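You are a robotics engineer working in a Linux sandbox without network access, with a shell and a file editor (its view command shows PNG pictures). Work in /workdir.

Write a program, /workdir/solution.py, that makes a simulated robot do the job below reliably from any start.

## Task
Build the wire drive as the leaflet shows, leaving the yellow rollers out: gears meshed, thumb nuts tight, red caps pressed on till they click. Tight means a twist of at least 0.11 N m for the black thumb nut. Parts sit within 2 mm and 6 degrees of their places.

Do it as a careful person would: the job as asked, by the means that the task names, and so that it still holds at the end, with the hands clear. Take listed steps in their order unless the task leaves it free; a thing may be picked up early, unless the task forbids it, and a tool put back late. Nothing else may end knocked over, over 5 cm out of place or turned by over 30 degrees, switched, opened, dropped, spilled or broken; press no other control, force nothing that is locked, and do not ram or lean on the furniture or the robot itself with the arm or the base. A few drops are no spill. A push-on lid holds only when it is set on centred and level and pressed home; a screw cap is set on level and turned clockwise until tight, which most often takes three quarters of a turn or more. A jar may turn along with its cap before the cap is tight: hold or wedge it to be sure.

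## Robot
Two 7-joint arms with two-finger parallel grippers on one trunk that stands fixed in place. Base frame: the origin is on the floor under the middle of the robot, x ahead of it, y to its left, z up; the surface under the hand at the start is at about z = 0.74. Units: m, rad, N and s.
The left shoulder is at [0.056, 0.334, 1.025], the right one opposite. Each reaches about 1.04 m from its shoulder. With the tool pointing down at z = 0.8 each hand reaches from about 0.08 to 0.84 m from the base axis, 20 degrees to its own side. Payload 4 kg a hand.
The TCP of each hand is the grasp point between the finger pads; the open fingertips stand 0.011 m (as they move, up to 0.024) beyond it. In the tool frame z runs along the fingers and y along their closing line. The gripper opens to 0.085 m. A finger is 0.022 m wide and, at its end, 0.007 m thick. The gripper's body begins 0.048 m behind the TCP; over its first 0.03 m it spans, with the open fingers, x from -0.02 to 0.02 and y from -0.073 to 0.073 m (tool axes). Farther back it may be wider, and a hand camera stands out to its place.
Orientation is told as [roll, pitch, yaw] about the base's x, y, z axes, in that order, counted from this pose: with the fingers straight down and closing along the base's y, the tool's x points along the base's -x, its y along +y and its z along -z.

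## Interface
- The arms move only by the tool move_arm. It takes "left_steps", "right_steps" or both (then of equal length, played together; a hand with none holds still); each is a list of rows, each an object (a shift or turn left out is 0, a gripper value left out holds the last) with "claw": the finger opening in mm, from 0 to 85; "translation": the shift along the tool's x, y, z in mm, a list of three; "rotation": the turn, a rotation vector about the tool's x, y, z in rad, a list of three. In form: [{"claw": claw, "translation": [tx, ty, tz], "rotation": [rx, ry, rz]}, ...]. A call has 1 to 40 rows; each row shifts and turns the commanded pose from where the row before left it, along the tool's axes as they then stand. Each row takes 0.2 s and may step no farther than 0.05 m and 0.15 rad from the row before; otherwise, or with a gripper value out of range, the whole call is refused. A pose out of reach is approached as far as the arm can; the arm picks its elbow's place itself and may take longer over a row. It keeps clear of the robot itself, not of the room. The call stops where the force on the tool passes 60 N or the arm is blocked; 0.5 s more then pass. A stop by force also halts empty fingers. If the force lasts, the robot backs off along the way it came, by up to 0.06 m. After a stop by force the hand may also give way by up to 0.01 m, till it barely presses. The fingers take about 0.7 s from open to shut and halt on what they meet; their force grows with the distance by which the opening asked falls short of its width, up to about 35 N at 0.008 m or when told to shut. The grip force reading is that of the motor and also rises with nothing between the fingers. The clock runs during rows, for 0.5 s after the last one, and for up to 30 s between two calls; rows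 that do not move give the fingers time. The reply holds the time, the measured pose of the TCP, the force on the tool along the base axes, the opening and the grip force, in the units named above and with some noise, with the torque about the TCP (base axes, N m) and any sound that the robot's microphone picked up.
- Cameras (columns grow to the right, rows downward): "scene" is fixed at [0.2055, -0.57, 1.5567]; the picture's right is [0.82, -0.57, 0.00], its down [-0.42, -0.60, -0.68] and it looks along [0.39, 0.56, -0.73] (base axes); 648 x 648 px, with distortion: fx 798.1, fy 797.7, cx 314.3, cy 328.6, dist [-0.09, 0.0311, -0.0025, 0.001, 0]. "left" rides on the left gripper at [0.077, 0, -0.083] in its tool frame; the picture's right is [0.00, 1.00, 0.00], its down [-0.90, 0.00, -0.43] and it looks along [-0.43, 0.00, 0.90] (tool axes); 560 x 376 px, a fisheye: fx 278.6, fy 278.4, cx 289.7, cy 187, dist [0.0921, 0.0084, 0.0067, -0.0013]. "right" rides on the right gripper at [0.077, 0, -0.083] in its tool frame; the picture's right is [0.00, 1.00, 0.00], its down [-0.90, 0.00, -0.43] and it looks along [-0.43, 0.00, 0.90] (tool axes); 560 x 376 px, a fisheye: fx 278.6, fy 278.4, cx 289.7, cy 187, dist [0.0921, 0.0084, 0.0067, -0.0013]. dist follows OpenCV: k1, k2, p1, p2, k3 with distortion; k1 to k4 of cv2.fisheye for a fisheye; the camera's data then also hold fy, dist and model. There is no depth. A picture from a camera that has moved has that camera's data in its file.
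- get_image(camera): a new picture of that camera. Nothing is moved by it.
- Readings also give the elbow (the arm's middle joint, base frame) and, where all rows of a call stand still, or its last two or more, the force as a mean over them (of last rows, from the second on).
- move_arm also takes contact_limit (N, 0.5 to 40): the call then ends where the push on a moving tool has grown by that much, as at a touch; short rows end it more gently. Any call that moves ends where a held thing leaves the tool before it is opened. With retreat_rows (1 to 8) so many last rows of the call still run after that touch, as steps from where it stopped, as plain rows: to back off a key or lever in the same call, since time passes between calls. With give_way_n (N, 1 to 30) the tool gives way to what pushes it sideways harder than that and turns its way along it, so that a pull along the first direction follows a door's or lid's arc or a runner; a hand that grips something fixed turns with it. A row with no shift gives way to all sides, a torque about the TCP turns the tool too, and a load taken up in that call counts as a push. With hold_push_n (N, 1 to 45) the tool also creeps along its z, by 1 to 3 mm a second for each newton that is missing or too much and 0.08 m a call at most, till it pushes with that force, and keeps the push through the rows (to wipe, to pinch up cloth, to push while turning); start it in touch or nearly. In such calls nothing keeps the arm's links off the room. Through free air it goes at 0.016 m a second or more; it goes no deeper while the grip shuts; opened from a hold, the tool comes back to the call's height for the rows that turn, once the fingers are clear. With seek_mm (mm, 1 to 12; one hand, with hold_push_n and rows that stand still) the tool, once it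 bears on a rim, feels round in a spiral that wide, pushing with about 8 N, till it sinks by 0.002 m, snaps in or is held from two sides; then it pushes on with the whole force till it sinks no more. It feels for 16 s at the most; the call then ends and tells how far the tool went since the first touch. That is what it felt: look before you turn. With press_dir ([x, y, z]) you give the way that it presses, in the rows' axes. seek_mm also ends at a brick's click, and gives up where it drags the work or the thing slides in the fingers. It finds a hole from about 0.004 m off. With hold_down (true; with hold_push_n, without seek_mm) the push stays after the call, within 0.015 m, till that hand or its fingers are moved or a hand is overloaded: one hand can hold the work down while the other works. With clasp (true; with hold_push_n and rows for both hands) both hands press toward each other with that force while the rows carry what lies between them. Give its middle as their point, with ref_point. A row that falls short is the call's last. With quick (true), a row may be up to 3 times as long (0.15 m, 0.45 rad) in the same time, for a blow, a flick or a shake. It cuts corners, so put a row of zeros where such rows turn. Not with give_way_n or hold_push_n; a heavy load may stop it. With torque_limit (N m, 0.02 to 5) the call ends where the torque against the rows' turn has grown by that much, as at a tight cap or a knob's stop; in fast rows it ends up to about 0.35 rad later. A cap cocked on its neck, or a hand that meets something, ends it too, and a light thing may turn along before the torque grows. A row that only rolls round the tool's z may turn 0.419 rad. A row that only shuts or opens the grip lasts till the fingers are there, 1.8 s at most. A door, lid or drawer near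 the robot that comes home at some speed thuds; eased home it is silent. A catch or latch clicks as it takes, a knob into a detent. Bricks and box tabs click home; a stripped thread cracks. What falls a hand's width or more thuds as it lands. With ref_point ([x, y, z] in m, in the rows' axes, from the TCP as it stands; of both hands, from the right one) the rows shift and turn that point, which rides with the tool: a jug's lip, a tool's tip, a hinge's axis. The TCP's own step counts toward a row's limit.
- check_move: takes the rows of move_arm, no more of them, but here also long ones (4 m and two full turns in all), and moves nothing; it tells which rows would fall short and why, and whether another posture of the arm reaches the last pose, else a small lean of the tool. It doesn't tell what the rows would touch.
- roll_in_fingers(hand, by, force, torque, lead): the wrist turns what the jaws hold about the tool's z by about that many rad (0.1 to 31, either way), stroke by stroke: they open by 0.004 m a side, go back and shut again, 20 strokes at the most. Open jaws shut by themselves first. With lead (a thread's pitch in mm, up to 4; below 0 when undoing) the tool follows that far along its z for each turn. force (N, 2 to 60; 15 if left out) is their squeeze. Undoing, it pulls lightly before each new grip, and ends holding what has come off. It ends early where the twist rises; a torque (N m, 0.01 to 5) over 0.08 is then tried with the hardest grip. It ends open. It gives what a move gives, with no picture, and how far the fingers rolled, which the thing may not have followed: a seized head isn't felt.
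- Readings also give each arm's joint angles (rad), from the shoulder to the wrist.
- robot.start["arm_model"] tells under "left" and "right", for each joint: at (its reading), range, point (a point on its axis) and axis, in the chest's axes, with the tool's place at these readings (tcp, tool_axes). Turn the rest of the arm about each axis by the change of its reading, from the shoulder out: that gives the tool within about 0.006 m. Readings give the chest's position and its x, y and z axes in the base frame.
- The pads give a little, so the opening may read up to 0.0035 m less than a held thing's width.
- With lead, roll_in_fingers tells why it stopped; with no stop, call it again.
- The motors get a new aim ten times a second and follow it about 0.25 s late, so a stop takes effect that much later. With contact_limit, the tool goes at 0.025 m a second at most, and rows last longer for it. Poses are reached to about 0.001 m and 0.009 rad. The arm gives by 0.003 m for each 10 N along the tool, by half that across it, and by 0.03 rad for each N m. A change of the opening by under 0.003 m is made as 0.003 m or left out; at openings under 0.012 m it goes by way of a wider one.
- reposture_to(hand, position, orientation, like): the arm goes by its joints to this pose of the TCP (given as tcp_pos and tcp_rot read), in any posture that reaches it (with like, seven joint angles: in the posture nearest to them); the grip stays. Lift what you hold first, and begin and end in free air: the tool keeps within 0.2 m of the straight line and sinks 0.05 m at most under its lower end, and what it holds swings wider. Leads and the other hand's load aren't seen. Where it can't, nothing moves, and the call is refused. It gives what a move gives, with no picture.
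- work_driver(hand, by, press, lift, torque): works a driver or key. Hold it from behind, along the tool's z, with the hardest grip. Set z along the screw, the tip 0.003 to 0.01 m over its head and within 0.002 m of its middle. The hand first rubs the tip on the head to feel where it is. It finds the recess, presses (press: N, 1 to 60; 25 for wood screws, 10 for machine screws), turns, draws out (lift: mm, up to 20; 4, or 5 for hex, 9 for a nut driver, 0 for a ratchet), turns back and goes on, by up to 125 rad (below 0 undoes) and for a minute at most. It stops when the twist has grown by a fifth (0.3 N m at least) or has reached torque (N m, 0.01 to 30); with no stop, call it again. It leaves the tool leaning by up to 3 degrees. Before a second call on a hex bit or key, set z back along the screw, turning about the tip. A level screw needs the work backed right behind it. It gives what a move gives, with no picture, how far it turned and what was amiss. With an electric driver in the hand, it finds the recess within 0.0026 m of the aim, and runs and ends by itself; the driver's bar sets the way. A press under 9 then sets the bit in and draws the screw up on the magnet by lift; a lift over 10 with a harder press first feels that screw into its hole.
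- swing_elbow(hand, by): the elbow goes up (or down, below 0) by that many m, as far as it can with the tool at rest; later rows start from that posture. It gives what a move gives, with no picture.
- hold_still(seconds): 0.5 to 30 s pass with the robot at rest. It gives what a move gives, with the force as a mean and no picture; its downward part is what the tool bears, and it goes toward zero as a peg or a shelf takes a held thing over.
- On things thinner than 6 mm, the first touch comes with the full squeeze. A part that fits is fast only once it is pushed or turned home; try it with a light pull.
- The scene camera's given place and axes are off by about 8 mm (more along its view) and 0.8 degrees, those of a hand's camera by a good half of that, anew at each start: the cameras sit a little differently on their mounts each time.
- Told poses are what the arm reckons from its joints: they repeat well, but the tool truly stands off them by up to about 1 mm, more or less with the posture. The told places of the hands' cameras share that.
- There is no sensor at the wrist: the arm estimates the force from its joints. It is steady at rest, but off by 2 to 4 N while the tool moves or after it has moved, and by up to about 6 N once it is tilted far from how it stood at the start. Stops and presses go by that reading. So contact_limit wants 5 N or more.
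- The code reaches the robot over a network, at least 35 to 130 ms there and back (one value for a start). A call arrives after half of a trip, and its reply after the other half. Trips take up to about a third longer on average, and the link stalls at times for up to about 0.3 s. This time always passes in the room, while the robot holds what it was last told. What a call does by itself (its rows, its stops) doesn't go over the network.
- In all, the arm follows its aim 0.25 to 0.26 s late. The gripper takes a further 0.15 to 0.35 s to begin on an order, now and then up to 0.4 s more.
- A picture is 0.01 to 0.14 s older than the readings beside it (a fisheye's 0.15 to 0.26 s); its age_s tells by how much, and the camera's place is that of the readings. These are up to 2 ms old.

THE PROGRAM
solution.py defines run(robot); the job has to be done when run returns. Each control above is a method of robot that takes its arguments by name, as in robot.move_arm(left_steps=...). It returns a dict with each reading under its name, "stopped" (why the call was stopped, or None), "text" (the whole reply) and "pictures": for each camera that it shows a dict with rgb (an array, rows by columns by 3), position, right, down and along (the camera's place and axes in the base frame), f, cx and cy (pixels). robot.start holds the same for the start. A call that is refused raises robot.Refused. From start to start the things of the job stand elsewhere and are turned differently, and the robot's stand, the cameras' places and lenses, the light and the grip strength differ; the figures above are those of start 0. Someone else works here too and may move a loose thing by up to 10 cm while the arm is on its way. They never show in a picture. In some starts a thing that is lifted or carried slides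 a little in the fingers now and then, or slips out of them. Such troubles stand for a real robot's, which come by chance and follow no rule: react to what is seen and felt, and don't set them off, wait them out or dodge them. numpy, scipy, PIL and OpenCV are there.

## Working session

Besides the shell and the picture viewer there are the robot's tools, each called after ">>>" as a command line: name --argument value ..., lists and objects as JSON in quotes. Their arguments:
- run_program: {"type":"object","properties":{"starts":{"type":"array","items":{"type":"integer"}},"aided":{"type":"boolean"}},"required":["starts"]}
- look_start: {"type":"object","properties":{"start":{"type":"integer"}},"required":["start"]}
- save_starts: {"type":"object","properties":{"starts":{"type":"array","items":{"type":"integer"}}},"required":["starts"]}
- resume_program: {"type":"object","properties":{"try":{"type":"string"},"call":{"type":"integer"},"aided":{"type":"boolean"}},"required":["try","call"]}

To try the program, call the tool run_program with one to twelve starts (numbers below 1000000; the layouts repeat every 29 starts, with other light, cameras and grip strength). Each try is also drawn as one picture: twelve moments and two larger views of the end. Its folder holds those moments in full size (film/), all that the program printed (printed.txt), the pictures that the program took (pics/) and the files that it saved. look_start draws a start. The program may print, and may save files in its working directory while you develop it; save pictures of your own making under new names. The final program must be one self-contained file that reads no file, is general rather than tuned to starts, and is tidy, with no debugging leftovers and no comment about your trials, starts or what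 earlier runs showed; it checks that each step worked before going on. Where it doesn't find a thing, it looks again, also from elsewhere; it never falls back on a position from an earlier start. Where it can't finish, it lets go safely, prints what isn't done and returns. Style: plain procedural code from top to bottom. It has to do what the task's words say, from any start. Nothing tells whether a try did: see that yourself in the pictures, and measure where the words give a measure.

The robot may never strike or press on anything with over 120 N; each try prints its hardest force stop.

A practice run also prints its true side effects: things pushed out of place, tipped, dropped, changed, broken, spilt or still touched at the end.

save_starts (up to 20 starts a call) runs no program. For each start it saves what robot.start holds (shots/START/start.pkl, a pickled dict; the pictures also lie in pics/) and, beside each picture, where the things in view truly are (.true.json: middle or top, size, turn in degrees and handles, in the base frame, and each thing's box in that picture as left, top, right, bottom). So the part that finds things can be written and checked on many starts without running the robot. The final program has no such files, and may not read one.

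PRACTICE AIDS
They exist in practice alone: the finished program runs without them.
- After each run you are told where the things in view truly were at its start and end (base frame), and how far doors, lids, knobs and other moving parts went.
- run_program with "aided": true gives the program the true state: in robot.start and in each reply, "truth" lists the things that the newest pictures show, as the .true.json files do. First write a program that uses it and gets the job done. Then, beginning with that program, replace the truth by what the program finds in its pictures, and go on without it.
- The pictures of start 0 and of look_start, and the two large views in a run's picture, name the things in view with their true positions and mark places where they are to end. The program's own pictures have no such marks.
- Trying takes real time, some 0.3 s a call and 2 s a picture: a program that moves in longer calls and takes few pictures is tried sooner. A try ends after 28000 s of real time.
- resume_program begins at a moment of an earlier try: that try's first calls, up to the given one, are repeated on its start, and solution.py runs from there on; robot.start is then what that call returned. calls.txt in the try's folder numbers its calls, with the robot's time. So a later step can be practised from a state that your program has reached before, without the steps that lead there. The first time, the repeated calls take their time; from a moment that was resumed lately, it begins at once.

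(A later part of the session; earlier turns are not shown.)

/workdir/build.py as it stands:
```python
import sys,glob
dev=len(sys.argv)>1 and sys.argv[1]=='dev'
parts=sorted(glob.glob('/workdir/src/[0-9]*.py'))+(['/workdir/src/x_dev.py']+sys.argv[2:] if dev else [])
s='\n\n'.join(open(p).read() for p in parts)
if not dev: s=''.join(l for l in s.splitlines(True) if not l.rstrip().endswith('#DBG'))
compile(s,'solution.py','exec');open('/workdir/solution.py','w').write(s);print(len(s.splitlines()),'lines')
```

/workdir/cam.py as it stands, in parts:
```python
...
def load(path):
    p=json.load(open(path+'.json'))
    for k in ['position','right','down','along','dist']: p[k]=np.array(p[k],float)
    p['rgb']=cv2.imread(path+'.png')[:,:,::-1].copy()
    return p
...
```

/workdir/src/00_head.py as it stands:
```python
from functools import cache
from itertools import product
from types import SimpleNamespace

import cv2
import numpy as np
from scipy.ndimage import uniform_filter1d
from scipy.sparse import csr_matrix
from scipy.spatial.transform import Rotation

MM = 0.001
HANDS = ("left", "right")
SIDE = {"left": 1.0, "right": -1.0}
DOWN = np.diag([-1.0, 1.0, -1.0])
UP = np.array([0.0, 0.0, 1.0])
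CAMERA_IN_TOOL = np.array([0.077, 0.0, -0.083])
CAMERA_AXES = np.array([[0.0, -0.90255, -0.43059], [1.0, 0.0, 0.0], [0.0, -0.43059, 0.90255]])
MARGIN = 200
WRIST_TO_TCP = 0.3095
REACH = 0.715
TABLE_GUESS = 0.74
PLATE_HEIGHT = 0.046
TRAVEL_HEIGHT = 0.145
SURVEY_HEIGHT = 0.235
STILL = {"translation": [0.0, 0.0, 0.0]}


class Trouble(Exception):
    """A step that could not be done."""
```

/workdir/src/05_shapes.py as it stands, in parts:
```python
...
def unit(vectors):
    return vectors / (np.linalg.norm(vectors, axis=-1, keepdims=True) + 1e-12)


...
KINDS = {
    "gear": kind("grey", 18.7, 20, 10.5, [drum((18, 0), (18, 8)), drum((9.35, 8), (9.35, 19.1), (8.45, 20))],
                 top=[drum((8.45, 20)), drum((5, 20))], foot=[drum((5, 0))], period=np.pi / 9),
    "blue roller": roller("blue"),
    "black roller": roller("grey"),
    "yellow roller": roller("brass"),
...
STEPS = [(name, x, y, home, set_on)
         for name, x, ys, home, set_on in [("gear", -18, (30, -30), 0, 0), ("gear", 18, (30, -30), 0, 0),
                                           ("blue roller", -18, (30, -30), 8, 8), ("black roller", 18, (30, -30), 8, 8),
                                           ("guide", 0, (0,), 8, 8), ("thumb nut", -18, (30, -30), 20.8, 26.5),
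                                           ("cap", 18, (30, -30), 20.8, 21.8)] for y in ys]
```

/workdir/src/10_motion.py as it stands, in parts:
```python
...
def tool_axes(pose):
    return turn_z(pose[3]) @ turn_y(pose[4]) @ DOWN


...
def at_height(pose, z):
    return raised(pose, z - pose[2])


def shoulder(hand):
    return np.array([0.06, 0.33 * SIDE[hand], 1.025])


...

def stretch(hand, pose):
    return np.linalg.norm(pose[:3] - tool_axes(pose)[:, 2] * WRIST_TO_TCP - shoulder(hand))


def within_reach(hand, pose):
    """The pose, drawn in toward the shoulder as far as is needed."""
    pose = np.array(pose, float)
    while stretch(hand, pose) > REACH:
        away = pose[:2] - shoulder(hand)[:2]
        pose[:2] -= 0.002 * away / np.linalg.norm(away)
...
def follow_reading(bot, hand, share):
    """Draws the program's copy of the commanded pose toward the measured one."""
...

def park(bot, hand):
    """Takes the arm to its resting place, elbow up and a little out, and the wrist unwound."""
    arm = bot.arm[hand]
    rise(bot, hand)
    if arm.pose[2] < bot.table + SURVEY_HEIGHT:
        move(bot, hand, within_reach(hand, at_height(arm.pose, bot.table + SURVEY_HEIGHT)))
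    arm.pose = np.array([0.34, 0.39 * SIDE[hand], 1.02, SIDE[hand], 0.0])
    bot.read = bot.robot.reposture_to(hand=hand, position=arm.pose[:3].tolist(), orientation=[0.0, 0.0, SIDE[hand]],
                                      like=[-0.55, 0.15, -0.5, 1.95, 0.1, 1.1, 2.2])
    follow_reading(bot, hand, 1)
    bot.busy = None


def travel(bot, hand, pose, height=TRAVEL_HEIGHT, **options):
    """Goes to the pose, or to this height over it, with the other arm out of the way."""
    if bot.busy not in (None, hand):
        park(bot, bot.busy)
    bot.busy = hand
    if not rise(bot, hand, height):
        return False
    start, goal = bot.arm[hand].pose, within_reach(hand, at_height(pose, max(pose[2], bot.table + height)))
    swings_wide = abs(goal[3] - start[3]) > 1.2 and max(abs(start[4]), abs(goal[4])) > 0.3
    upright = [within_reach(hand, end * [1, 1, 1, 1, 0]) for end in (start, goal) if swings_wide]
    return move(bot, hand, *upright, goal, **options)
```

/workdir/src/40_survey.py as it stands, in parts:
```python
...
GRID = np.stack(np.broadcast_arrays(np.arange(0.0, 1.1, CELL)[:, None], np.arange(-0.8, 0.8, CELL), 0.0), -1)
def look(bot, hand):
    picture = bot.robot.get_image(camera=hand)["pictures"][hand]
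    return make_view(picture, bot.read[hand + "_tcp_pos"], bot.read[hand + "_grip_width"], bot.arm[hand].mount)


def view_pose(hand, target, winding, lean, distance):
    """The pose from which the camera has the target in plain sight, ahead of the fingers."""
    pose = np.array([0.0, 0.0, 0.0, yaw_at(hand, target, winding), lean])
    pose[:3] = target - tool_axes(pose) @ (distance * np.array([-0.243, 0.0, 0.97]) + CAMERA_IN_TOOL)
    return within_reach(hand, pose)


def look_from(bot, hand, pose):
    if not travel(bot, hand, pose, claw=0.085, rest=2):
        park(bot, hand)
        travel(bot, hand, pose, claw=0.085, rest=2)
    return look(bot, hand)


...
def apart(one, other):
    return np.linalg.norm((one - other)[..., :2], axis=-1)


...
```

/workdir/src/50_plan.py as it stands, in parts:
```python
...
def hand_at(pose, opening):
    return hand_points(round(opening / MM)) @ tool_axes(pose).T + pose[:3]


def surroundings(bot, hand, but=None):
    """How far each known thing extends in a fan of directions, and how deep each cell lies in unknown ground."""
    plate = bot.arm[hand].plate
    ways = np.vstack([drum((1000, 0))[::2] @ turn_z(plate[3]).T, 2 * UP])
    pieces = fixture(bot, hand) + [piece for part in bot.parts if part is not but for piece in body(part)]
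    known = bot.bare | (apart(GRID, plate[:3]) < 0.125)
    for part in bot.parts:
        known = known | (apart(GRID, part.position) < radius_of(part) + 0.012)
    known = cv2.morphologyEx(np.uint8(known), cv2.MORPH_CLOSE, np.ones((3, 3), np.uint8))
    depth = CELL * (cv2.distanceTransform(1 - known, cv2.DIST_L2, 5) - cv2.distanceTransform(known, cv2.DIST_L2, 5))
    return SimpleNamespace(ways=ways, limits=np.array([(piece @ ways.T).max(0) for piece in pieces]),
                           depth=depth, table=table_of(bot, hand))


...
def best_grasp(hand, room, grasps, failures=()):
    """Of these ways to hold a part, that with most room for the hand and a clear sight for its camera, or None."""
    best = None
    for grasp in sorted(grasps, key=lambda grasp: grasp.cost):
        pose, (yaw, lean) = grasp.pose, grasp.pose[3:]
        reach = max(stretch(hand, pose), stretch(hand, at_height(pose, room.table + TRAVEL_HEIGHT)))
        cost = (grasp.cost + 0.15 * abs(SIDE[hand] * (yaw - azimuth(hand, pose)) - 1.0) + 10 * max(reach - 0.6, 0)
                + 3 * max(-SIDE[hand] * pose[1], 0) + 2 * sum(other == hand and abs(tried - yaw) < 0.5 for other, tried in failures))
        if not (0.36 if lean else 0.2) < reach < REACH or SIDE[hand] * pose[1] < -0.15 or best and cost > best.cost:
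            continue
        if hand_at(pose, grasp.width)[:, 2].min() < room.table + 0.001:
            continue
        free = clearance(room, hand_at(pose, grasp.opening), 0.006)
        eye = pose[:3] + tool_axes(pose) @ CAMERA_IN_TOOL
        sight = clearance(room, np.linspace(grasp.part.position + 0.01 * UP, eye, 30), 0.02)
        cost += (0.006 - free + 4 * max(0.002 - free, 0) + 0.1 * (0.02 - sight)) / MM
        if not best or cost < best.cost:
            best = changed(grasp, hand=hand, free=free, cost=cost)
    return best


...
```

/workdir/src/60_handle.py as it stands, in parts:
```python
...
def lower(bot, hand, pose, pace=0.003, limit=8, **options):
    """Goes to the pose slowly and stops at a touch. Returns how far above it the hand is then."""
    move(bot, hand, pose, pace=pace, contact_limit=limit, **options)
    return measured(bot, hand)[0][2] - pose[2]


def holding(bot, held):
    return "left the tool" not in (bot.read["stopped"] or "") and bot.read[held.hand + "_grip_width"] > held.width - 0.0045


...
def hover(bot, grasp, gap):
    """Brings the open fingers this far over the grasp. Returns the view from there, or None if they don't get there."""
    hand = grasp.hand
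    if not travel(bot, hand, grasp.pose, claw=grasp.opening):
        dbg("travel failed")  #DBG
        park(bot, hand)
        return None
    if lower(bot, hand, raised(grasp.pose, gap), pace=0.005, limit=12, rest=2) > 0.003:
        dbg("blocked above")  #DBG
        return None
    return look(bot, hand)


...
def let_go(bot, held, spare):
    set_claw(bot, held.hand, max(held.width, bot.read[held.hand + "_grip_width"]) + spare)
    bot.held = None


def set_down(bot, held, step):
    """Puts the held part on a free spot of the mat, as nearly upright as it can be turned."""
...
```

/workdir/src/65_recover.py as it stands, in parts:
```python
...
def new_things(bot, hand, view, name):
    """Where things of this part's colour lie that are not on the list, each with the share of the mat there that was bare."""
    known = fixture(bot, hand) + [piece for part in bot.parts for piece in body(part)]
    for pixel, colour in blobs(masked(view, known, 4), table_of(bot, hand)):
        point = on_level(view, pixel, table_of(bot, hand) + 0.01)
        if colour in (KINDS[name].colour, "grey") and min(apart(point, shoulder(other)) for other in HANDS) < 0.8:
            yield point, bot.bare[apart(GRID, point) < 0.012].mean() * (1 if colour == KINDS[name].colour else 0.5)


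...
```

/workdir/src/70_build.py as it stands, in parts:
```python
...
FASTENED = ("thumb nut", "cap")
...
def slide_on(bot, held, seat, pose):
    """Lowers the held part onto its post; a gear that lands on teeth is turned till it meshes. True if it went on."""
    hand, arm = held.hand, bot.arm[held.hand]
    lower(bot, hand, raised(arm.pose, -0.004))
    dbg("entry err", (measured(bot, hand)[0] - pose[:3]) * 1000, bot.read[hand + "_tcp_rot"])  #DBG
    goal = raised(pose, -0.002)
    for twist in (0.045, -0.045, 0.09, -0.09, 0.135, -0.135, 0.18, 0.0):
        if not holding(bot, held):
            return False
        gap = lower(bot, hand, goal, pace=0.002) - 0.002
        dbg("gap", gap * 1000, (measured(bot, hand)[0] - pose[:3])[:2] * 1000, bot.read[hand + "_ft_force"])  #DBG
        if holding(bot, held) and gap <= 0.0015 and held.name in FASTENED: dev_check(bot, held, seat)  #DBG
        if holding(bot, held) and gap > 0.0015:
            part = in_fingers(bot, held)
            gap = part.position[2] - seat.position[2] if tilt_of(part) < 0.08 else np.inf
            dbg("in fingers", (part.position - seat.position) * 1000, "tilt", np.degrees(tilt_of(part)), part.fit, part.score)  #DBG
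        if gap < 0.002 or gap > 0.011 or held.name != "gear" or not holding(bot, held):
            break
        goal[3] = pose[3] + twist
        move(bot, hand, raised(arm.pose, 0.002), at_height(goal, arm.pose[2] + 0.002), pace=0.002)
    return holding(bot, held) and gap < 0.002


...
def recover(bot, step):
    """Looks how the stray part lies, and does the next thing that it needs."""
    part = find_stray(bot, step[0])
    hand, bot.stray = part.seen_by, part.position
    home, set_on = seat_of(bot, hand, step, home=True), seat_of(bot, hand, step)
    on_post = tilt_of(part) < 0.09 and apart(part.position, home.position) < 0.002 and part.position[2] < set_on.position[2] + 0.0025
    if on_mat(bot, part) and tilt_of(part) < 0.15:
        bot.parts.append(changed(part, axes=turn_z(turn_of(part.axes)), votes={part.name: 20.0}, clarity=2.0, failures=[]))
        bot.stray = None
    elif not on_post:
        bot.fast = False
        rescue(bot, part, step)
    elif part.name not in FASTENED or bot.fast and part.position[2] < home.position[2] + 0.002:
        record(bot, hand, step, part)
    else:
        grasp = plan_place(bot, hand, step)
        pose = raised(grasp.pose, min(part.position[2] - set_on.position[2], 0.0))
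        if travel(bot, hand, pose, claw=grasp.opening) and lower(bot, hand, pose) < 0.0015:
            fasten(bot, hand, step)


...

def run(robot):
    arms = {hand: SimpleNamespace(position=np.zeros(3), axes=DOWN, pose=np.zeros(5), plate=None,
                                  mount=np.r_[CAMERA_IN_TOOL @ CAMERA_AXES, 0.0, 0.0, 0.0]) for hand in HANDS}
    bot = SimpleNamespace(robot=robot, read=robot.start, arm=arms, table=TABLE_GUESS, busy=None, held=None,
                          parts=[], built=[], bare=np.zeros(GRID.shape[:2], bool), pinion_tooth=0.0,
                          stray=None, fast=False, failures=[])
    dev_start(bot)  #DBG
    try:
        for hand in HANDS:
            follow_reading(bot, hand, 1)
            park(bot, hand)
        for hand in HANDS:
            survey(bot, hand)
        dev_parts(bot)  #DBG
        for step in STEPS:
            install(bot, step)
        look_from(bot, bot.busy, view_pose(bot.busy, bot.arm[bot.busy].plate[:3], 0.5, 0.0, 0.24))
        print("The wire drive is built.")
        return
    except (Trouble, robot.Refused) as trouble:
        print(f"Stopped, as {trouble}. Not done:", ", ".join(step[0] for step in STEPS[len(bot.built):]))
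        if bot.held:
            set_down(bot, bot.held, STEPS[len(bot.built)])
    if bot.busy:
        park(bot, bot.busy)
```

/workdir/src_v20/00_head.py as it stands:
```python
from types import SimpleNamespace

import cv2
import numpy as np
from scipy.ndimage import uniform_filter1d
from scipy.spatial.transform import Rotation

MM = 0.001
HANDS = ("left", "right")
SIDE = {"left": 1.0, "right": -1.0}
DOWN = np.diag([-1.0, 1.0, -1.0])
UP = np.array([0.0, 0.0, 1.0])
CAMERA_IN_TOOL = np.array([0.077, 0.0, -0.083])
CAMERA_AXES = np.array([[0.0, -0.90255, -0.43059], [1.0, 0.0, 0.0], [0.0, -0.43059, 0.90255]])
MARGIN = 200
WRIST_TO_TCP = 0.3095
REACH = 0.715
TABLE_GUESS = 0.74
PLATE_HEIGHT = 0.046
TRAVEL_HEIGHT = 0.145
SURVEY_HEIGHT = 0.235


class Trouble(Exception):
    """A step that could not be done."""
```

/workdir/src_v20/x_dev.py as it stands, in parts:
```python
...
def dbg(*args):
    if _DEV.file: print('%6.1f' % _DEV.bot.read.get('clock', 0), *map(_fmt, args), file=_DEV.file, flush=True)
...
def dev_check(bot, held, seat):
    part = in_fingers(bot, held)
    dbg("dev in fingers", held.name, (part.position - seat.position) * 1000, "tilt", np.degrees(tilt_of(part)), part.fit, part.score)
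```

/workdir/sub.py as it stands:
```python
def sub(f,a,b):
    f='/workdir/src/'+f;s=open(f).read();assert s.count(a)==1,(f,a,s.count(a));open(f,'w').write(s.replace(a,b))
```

```bash
cd /workdir && cp -r src src_v22 && python3 - <<'E'
from sub import sub
# parked flag instead of busy=None
sub('10_motion.py','''    follow_reading(bot, hand, 1)
    bot.busy = None
''','''    follow_reading(bot, hand, 1)
    arm.parked = True
''')
sub('10_motion.py','''    if bot.busy not in (None, hand):
        park(bot, bot.busy)
    bot.busy = hand
''','''    if bot.busy != hand and not bot.arm[bot.busy].parked:
        park(bot, bot.busy)
    bot.busy, bot.arm[hand].parked = hand, False
''')
sub('70_build.py','''        park(bot, hand)
        bot.busy = hand
''','''        park(bot, hand)
''')
sub('70_build.py','pose=np.zeros(5), plate=None,','pose=np.zeros(5), plate=None, parked=False,')
sub('70_build.py','busy=None, held=None','busy="left", held=None')
# wrist bend
sub('00_head.py','WRIST_TO_TCP = 0.3095\n','UPPER_ARM, FOREARM, WRIST_TO_TCP = 0.4208, 0.3143, 0.3095\n')
sub('10_motion.py','''def stretch(hand, pose):
    return np.linalg.norm(pose[:3] - tool_axes(pose)[:, 2] * WRIST_TO_TCP - shoulder(hand))


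def within_reach(hand, pose):
    """The pose, drawn in toward the shoulder as far as is needed."""
    pose = np.array(pose, float)
    while stretch(hand, pose) > REACH:
''','''def shoulder_to_wrist(hand, pose):
    return pose[:3] - tool_axes(pose)[:, 2] * WRIST_TO_TCP - shoulder(hand)


def stretch(hand, pose):
    return np.linalg.norm(shoulder_to_wrist(hand, pose))


def too_far(hand, pose):
    """True if the arm is too short for the pose, or its wrist can't bend enough with the elbow up."""
    line, length = unit(shoulder_to_wrist(hand, pose)), stretch(hand, pose)
    dip = np.arccos(np.clip((length ** 2 + FOREARM ** 2 - UPPER_ARM ** 2) / (2 * length * FOREARM), -1, 1))
    forearm = line * np.cos(dip) - unit(UP - line * line[2]) * np.sin(dip)
    return length > REACH or forearm @ tool_axes(pose)[:, 2] < np.cos(WRIST_BEND)


def within_reach(hand, pose):
    """The pose, drawn in toward the shoulder as far as is needed."""
    pose = np.array(pose, float)
    while too_far(hand, pose) and np.linalg.norm(pose[:2] - shoulder(hand)[:2]) > 0.2:
''')
sub('00_head.py','REACH = 0.715\n','REACH = 0.715\nWRIST_BEND = 1.96\nWORK_AREA = 0.47\n')
sub('50_plan.py','''        reach = max(stretch(hand, pose), stretch(hand, at_height(pose, room.table + TRAVEL_HEIGHT)))
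''','''        over = at_height(pose, room.table + TRAVEL_HEIGHT)
        reach = max(stretch(hand, pose), stretch(hand, over))
''')
sub('50_plan.py','''        if not (0.36 if lean else 0.2) < reach < REACH or SIDE[hand] * pose[1] < -0.15 or best and cost > best.cost:
            continue
        if hand_at(pose, grasp.width)[:, 2].min() < room.table + 0.001:
''','''        if reach < (0.36 if lean else 0.2) or SIDE[hand] * pose[1] < -0.15 or best and cost > best.cost:
            continue
        if too_far(hand, pose) or too_far(hand, over) or hand_at(pose, grasp.width)[:, 2].min() < room.table + 0.001:
''')
# work area
sub('50_plan.py','''    known = bot.bare | (apart(GRID, plate[:3]) < 0.125)
''','''    known = bot.bare & (apart(GRID, plate[:3]) < WORK_AREA) | (apart(GRID, plate[:3]) < 0.125)
''')
E
python3 - <<'E'
import sys; sys.path.insert(0,'/workdir')
import json,glob,numpy as np
# distances of the parts and clutter from the plate
import collections
D=collections.defaultdict(list)
for f in sorted(glob.glob('/workdir/shots/*/pics/*scene*.true.json')):
    t=json.load(open(f)); t=t if isinstance(t,list) else t.get('things',t)
    p=[x for x in t if 'plate' in x['name']]
    if not p: print(f,[x['name'] for x in t]); continue
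    p=np.array(p[0].get('centre',p[0].get('top')))
    for x in t: 
        c=np.array(x.get('centre',x.get('top')))
        D[x['name']].append([np.linalg.norm((c-p)[:2]),c[2],*(c-p)[:2],*x['size']])
for k,v in D.items(): v=np.array(v); print(k,len(v),np.round(v.min(0),3),np.round(v.max(0),3))
E
```

```text
/workdir/shots/0/pics/000_scene.true.json ['drive gear', 'grooved blue roller', 'drive gear', 'grooved blue roller', 'drive gear', 'plain black roller', 'drive gear', 'plain black roller', 'brass wire guide', 'black thumb nut', 'red axle cap', 'black thumb nut', 'red axle cap', 'grooved yellow roller', 'grooved yellow roller']
/workdir/shots/1/pics/000_scene.true.json ['drive gear', 'grooved blue roller', 'drive gear', 'grooved blue roller', 'drive gear', 'plain black roller', 'drive gear', 'plain black roller', 'brass wire guide', 'black thumb nut', 'red axle cap', 'black thumb nut', 'red axle cap', 'grooved yellow roller', 'grooved yellow roller']
/workdir/shots/10/pics/000_scene.true.json ['drive gear', 'grooved blue roller', 'drive gear', 'grooved blue roller', 'drive gear', 'plain black roller', 'drive gear', 'plain black roller', 'brass wire guide', 'black thumb nut', 'red axle cap', 'black thumb nut', 'red axle cap', 'grooved yellow roller', 'grooved yellow roller']
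/workdir/shots/11/pics/000_scene.true.json ['drive gear', 'grooved blue roller', 'drive gear', 'grooved blue roller', 'drive gear', 'plain black roller', 'drive gear', 'plain black roller', 'brass wire guide', 'black thumb nut', 'red axle cap', 'black thumb nut', 'red axle cap', 'grooved yellow roller', 'grooved yellow roller', 'wire drive leaflet']
/workdir/shots/12/pics/000_scene.true.json ['drive gear', 'grooved blue roller', 'drive gear', 'grooved blue roller', 'drive gear', 'plain black roller', 'drive gear', 'plain black roller', 'brass wire guide', 'black thumb nut', 'red axle cap', 'black thumb nut', 'red axle cap', 'grooved yellow roller', 'grooved yellow roller', 'silver nozzle']
/workdir/shots/13/pics/000_scene.true.json ['drive gear', 'grooved blue roller', 'drive gear', 'grooved blue roller', 'drive gear', 'plain black roller', 'drive gear', 'plain black roller', 'brass wire guide', 'black thumb nut', 'red axle cap', 'black thumb nut', 'red axle cap', 'grooved yellow roller', 'grooved yellow roller', 'burnt insulator']
/workdir/shots/14/pics/000_scene.true.json ['drive gear', 'grooved blue roller', 'drive gear', 'grooved blue roller', 'drive gear', 'plain black roller', 'drive gear', 'plain black roller', 'brass wire guide', 'black thumb nut', 'red axle cap', 'black thumb nut', 'red axle cap', 'grooved yellow roller', 'grooved yellow roller']
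/workdir/shots/15/pics/000_scene.true.json ['drive gear', 'grooved blue roller', 'drive gear', 'grooved blue roller', 'drive gear', 'plain black roller', 'drive gear', 'plain black roller', 'brass wire guide', 'black thumb nut', 'red axle cap', 'black thumb nut', 'red axle cap', 'grooved yellow roller', 'grooved yellow roller', 'copper contact tip']
/workdir/shots/16/pics/000_scene.true.json ['drive gear', 'grooved blue roller', 'drive gear', 'grooved blue roller', 'drive gear', 'plain black roller', 'drive gear', 'plain black roller', 'brass wire guide', 'black thumb nut', 'red axle cap', 'black thumb nut', 'red axle cap', 'grooved yellow roller', 'grooved yellow roller', 'copper contact tip']
/workdir/shots/17/pics/000_scene.true.json ['drive gear', 'grooved blue roller', 'drive gear', 'grooved blue roller', 'drive gear', 'plain black roller', 'drive gear', 'plain black roller', 'brass wire guide', 'black thumb nut', 'red axle cap', 'black thumb nut', 'red axle cap', 'grooved yellow roller', 'grooved yellow roller']
/workdir/shots/18/pics/000_scene.true.json ['drive gear', 'grooved blue roller', 'drive gear', 'grooved blue roller', 'drive gear', 'plain black roller', 'drive gear', 'plain black roller', 'brass wire guide', 'black thumb nut', 'red axle cap', 'black thumb nut', 'red axle cap', 'grooved yellow roller', 'grooved yellow roller']
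/workdir/shots/19/pics/000_scene.true.json ['drive gear', 'grooved blue roller', 'drive gear', 'grooved blue roller', 'drive gear', 'plain black roller', 'drive gear', 'plain black roller', 'brass wire guide', 'black thumb nut', 'red axle cap', 'black thumb nut', 'red axle cap', 'grooved yellow roller', 'grooved yellow roller', 'copper contact tip']
/workdir/shots/2/pics/000_scene.true.json ['drive gear', 'grooved blue roller', 'drive gear', 'grooved blue roller', 'drive gear', 'plain black roller', 'drive gear', 'plain black roller', 'brass wire guide', 'black thumb nut', 'red axle cap', 'black thumb nut', 'red axle cap', 'grooved yellow roller', 'grooved yellow roller', 'burnt insulator']
/workdir/shots/20/pics/000_scene.true.json ['drive gear', 'grooved blue roller', 'drive gear', 'grooved blue roller', 'drive gear', 'plain black roller', 'drive gear', 'plain black roller', 'brass wire guide', 'black thumb nut', 'red axle cap', 'black thumb nut', 'red axle cap', 'grooved yellow roller', 'grooved yellow roller']
/workdir/shots/21/pics/000_scene.true.json ['drive gear', 'grooved blue roller', 'drive gear', 'grooved blue roller', 'drive gear', 'plain black roller', 'drive gear', 'plain black roller', 'brass wire guide', 'black thumb nut', 'red axle cap', 'black thumb nut', 'red axle cap', 'grooved yellow roller', 'grooved yellow roller', 'wire drive leaflet']
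/workdir/shots/22/pics/000_scene.true.json ['drive gear', 'grooved blue roller', 'drive gear', 'grooved blue roller', 'drive gear', 'plain black roller', 'drive gear', 'plain black roller', 'brass wire guide', 'black thumb nut', 'red axle cap', 'black thumb nut', 'red axle cap', 'grooved yellow roller', 'grooved yellow roller']
/workdir/shots/23/pics/000_scene.true.json ['drive gear', 'grooved blue roller', 'drive gear', 'grooved blue roller', 'drive gear', 'plain black roller', 'drive gear', 'plain black roller', 'brass wire guide', 'black thumb nut', 'red axle cap', 'black thumb nut', 'red axle cap', 'grooved yellow roller', 'grooved yellow roller']
/workdir/shots/24/pics/000_scene.true.json ['drive gear', 'grooved blue roller', 'drive gear', 'grooved blue roller', 'drive gear', 'plain black roller', 'drive gear', 'plain black roller', 'brass wire guide', 'black thumb nut', 'red axle cap', 'black thumb nut', 'red axle cap', 'grooved yellow roller', 'grooved yellow roller', 'copper contact tip']
/workdir/shots/25/pics/000_scene.true.json ['drive gear', 'grooved blue roller', 'drive gear', 'grooved blue roller', 'drive gear', 'plain black roller', 'drive gear', 'plain black roller', 'brass wire guide', 'black thumb nut', 'red axle cap', 'black thumb nut', 'red axle cap', 'grooved yellow roller', 'grooved yellow roller', 'wire drive leaflet']
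/workdir/shots/26/pics/000_scene.true.json ['drive gear', 'grooved blue roller', 'drive gear', 'grooved blue roller', 'drive gear', 'plain black roller', 'drive gear', 'plain black roller', 'brass wire guide', 'black thumb nut', 'red axle cap', 'black thumb nut', 'red axle cap', 'grooved yellow roller', 'grooved yellow roller', 'burnt insulator']
/workdir/shots/27/pics/000_scene.true.json ['drive gear', 'grooved blue roller', 'drive gear', 'grooved blue roller', 'drive gear', 'plain black roller', 'drive gear', 'plain black roller', 'brass wire guide', 'black thumb nut', 'red axle cap', 'black thumb nut', 'red axle cap', 'grooved yellow roller', 'grooved yellow roller', 'silver nozzle']
/workdir/shots/28/pics/000_scene.true.json ['drive gear', 'grooved blue roller', 'drive gear', 'grooved blue roller', 'drive gear', 'plain black roller', 'drive gear', 'plain black roller', 'brass wire guide', 'black thumb nut', 'red axle cap', 'black thumb nut', 'red axle cap', 'grooved yellow roller', 'grooved yellow roller', 'burnt insulator']
/workdir/shots/3/pics/000_scene.true.json ['drive gear', 'grooved blue roller', 'drive gear', 'grooved blue roller', 'drive gear', 'plain black roller', 'drive gear', 'plain black roller', 'brass wire guide', 'black thumb nut', 'red axle cap', 'black thumb nut', 'red axle cap', 'silver nozzle', 'grooved yellow roller', 'grooved yellow roller']
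/workdir/shots/4/pics/000_scene.true.json ['drive gear', 'grooved blue roller', 'drive gear', 'grooved blue roller', 'drive gear', 'plain black roller', 'drive gear', 'plain black roller', 'brass wire guide', 'black thumb nut', 'red axle cap', 'black thumb nut', 'red axle cap', 'grooved yellow roller', 'grooved yellow roller']
/workdir/shots/5/pics/000_scene.true.json ['drive gear', 'grooved blue roller', 'drive gear', 'grooved blue roller', 'drive gear', 'plain black roller', 'drive gear', 'plain black roller', 'brass wire guide', 'black thumb nut', 'red axle cap', 'black thumb nut', 'red axle cap', 'grooved yellow roller', 'grooved yellow roller', 'copper contact tip']
/workdir/shots/6/pics/000_scene.true.json ['drive gear', 'grooved blue roller', 'drive gear', 'grooved blue roller', 'drive gear', 'plain black roller', 'drive gear', 'plain black roller', 'brass wire guide', 'black thumb nut', 'red axle cap', 'black thumb nut', 'red axle cap', 'grooved yellow roller', 'grooved yellow roller', 'copper contact tip']
/workdir/shots/7/pics/000_scene.true.json ['drive gear', 'grooved blue roller', 'drive gear', 'grooved blue roller', 'drive gear', 'plain black roller', 'drive gear', 'plain black roller', 'brass wire guide', 'black thumb nut', 'red axle cap', 'black thumb nut', 'red axle cap', 'grooved yellow roller', 'grooved yellow roller', 'copper contact tip']
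/workdir/shots/8/pics/000_scene.true.json ['drive gear', 'grooved blue roller', 'drive gear', 'grooved blue roller', 'drive gear', 'plain black roller', 'drive gear', 'plain black roller', 'brass wire guide', 'black thumb nut', 'red axle cap', 'black thumb nut', 'red axle cap', 'grooved yellow roller', 'grooved yellow roller', 'copper contact tip']
/workdir/shots/9/pics/000_scene.true.json ['drive gear', 'grooved blue roller', 'drive gear', 'grooved blue roller', 'drive gear', 'plain black roller', 'drive gear', 'plain black roller', 'brass wire guide', 'black thumb nut', 'red axle cap', 'black thumb nut', 'red axle cap', 'grooved yellow roller', 'grooved yellow roller']
```

View /workdir/start0/pics/000_scene.png

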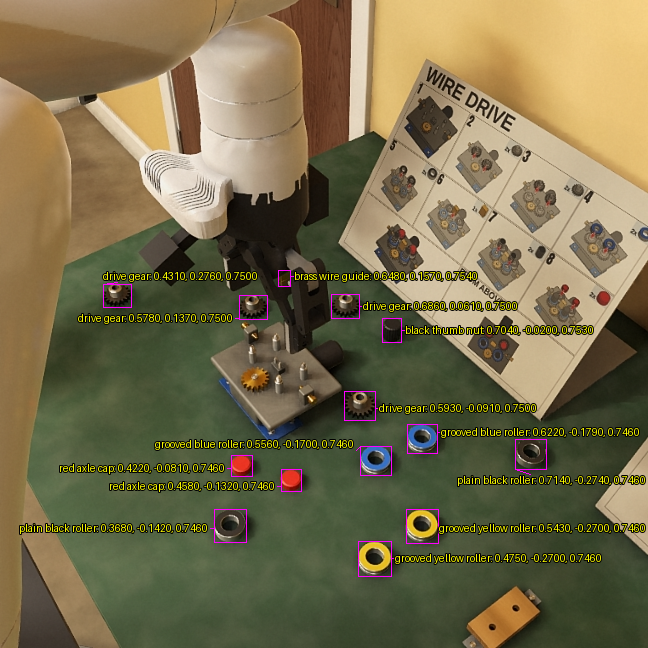

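```bash
cd /workdir && python3 - <<'E'
from sub import sub
sub('65_recover.py','''        if colour in (KINDS[name].colour, "grey") and min(apart(point, shoulder(other)) for other in HANDS) < 0.8:
''','''        if colour in (KINDS[name].colour, "grey") and apart(point, bot.arm[hand].plate[:3]) < WORK_AREA:
''')
sub('60_handle.py','''    if not travel(bot, hand, grasp.pose, claw=grasp.opening):
        dbg("travel failed")  #DBG
        park(bot, hand)
        return None
''','''    if not get_to(bot, hand, grasp.pose, claw=grasp.opening):
        return None
''')
sub('40_survey.py','''    if not travel(bot, hand, pose, claw=0.085, rest=2):
        park(bot, hand)
        travel(bot, hand, pose, claw=0.085, rest=2)
    return look(bot, hand)
''','''    get_to(bot, hand, pose, claw=0.085, rest=2)
    return look(bot, hand)
''')
s=open('src/10_motion.py').read()
s+='''

def get_to(bot, hand, pose, **options):
    """Travels with an empty hand; if the arm falls short, it tries once more from its resting posture."""
    if travel(bot, hand, pose, **options):
        return True
    dbg("travel failed", pose, bot.arm[hand].pose, bot.read[hand + "_joint angles"], bot.read["stopped"])  #DBG
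    park(bot, hand)
    return travel(bot, hand, pose, **options)
'''
open('src/10_motion.py','w').write(s)
sub('70_build.py','''        if holding(bot, held) and gap <= 0.0015 and held.name in FASTENED: dev_check(bot, held, seat)  #DBG
''','')
sub('70_build.py','if travel(bot, hand, pose, claw=grasp.opening) and lower','if get_to(bot, hand, pose, claw=grasp.opening) and lower')
sub('70_build.py','''        look_from(bot, bot.busy, view_pose(bot.busy, bot.arm[bot.busy].plate[:3], 0.5, 0.0, 0.24))
        print("The wire drive is built.")
        return
    except (Trouble, robot.Refused) as trouble:
        print(f"Stopped, as {trouble}. Not done:", ", ".join(step[0] for step in STEPS[len(bot.built):]))
        if bot.held:
            set_down(bot, bot.held, STEPS[len(bot.built)])
    if bot.busy:
        park(bot, bot.busy)
''','''        look_from(bot, bot.busy, view_pose(bot.busy, bot.arm[bot.busy].plate[:3], 0.5, 0.0, 0.24))  #DBG
        print("The wire drive is built.")
    except (Trouble, robot.Refused) as trouble:
        print(f"Stopped, as {trouble}. Not done:", ", ".join(step[0] for step in STEPS[len(bot.built):]))
    clear_away(bot)
''')
sub('70_build.py','''def run(robot):
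''','''def clear_away(bot):
    """Puts down what is still held, on a free spot or else right below, and takes the hand away."""
    hand = bot.busy
    with suppress(Trouble, bot.robot.Refused):
        if bot.held:
            set_down(bot, bot.held, STEPS[len(bot.built)])
    with suppress(bot.robot.Refused):
        if bot.held:
            lower(bot, hand, at_height(bot.arm[hand].pose, bot.table))
            let_go(bot, bot.held, 0.01)
        park(bot, hand)


def run(robot):
''')
sub('00_head.py','from functools import cache\n','from contextlib import suppress\nfrom functools import cache\n')
E
sed -i '/^def dev_check/,$d' src/x_dev.py; python3 build.py dev; python3 t_loc.py 0 3 7 2>&1 | tail
```

```text
1688 lines
holes None None
0 020_start1 gear tilt 98 [ 0.1  0.6 -0.9] tilt 99 fit 0.70 score 0.305 colour 0.98 1.9s 0.7s
       left [ 0.62 -0.4 ] end 1.00 w 39.5 free 6.0 cost 5.0
holes -0.0012374085412475433 None
3 020_start1 thumb nut tilt 0 [-0.3  0.4 -0.3] tilt 1 fit 0.86 score 0.473 colour 0.91 1.2s 0.5s
       left [0.75 0.  ] end -0.01 w 24.0 free 6.0 cost 0.0
holes 0.07260533014629274 None
7 020_start2 gear tilt 0 [-0.2  0.2  0.9] tilt 1 fit 0.71 score 0.259 colour 0.99 1.8s 6.1s
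       right [-1.55  0.  ] end -0.01 w 18.7 free 6.0 cost 4.4
```

```bash
cd /workdir && cat runs/0[12]*/dbg.txt | grep -o "stopped: [^}]*" | sed -e 's/[0-9.]\+/N/g' | cut -c1-110 | sort | uniq -c | sort -rn | head -20
```

```text
     45 stopped: stopped in row N (left hand): the force on the tool changed by as much as was asked; the commanded po
     15 stopped: the twist at the wrist rose to the torque asked for, fingers rolled: N, strokes: N
     12 stopped: stopped in row N (right hand): the force on the tool changed by as much as was asked; the commanded p
     10 stopped: stopped in row N (left hand): the held thing left the tool; the commanded pose is now the measured on
      5 stopped: the jaws are shut, and hold nothing, fingers rolled: N, strokes: N
      5 stopped: stopped in row N (right hand): the force on the tool passed its limit at N N (the readings are from a
      5 stopped: stopped in row N (right hand): the arm was blocked (hand on something outside); the commanded pose is
      5 stopped: stopped in row N (left hand): it sank and bears again, or is held from two sides; the commanded pose 
      4 stopped: stopped in row N (right hand): it sank and bears again, or is held from two sides; the commanded pose
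      3 stopped: stopped in row N (right hand): the held thing left the tool; the commanded pose is now the measured o
      1 stopped: the grip shut on nothing, fingers rolled: N, strokes: N
```

```bash
cd /workdir && python3 - <<'E'
from sub import sub
sub('10_motion.py','''    """Travels with an empty hand; if the arm falls short, it tries once more from its resting posture."""
    if travel(bot, hand, pose, **options):
        return True
    dbg("travel failed", pose, bot.arm[hand].pose, bot.read[hand + "_joint angles"], bot.read["stopped"])  #DBG
    park(bot, hand)
    return travel(bot, hand, pose, **options)
''','''    """Travels with an empty hand. If it falls short without meeting anything, it tries again from its resting place."""
    if travel(bot, hand, pose, **options):
        return True
    dbg("travel failed", pose, bot.arm[hand].pose, bot.read[hand + "_joint angles"], bot.read["stopped"])  #DBG
    met_something = bool(bot.read["stopped"])
    park(bot, hand)
    return not met_something and travel(bot, hand, pose, **options)
''')
E
python3 build.py dev
```

```text
1689 lines
```

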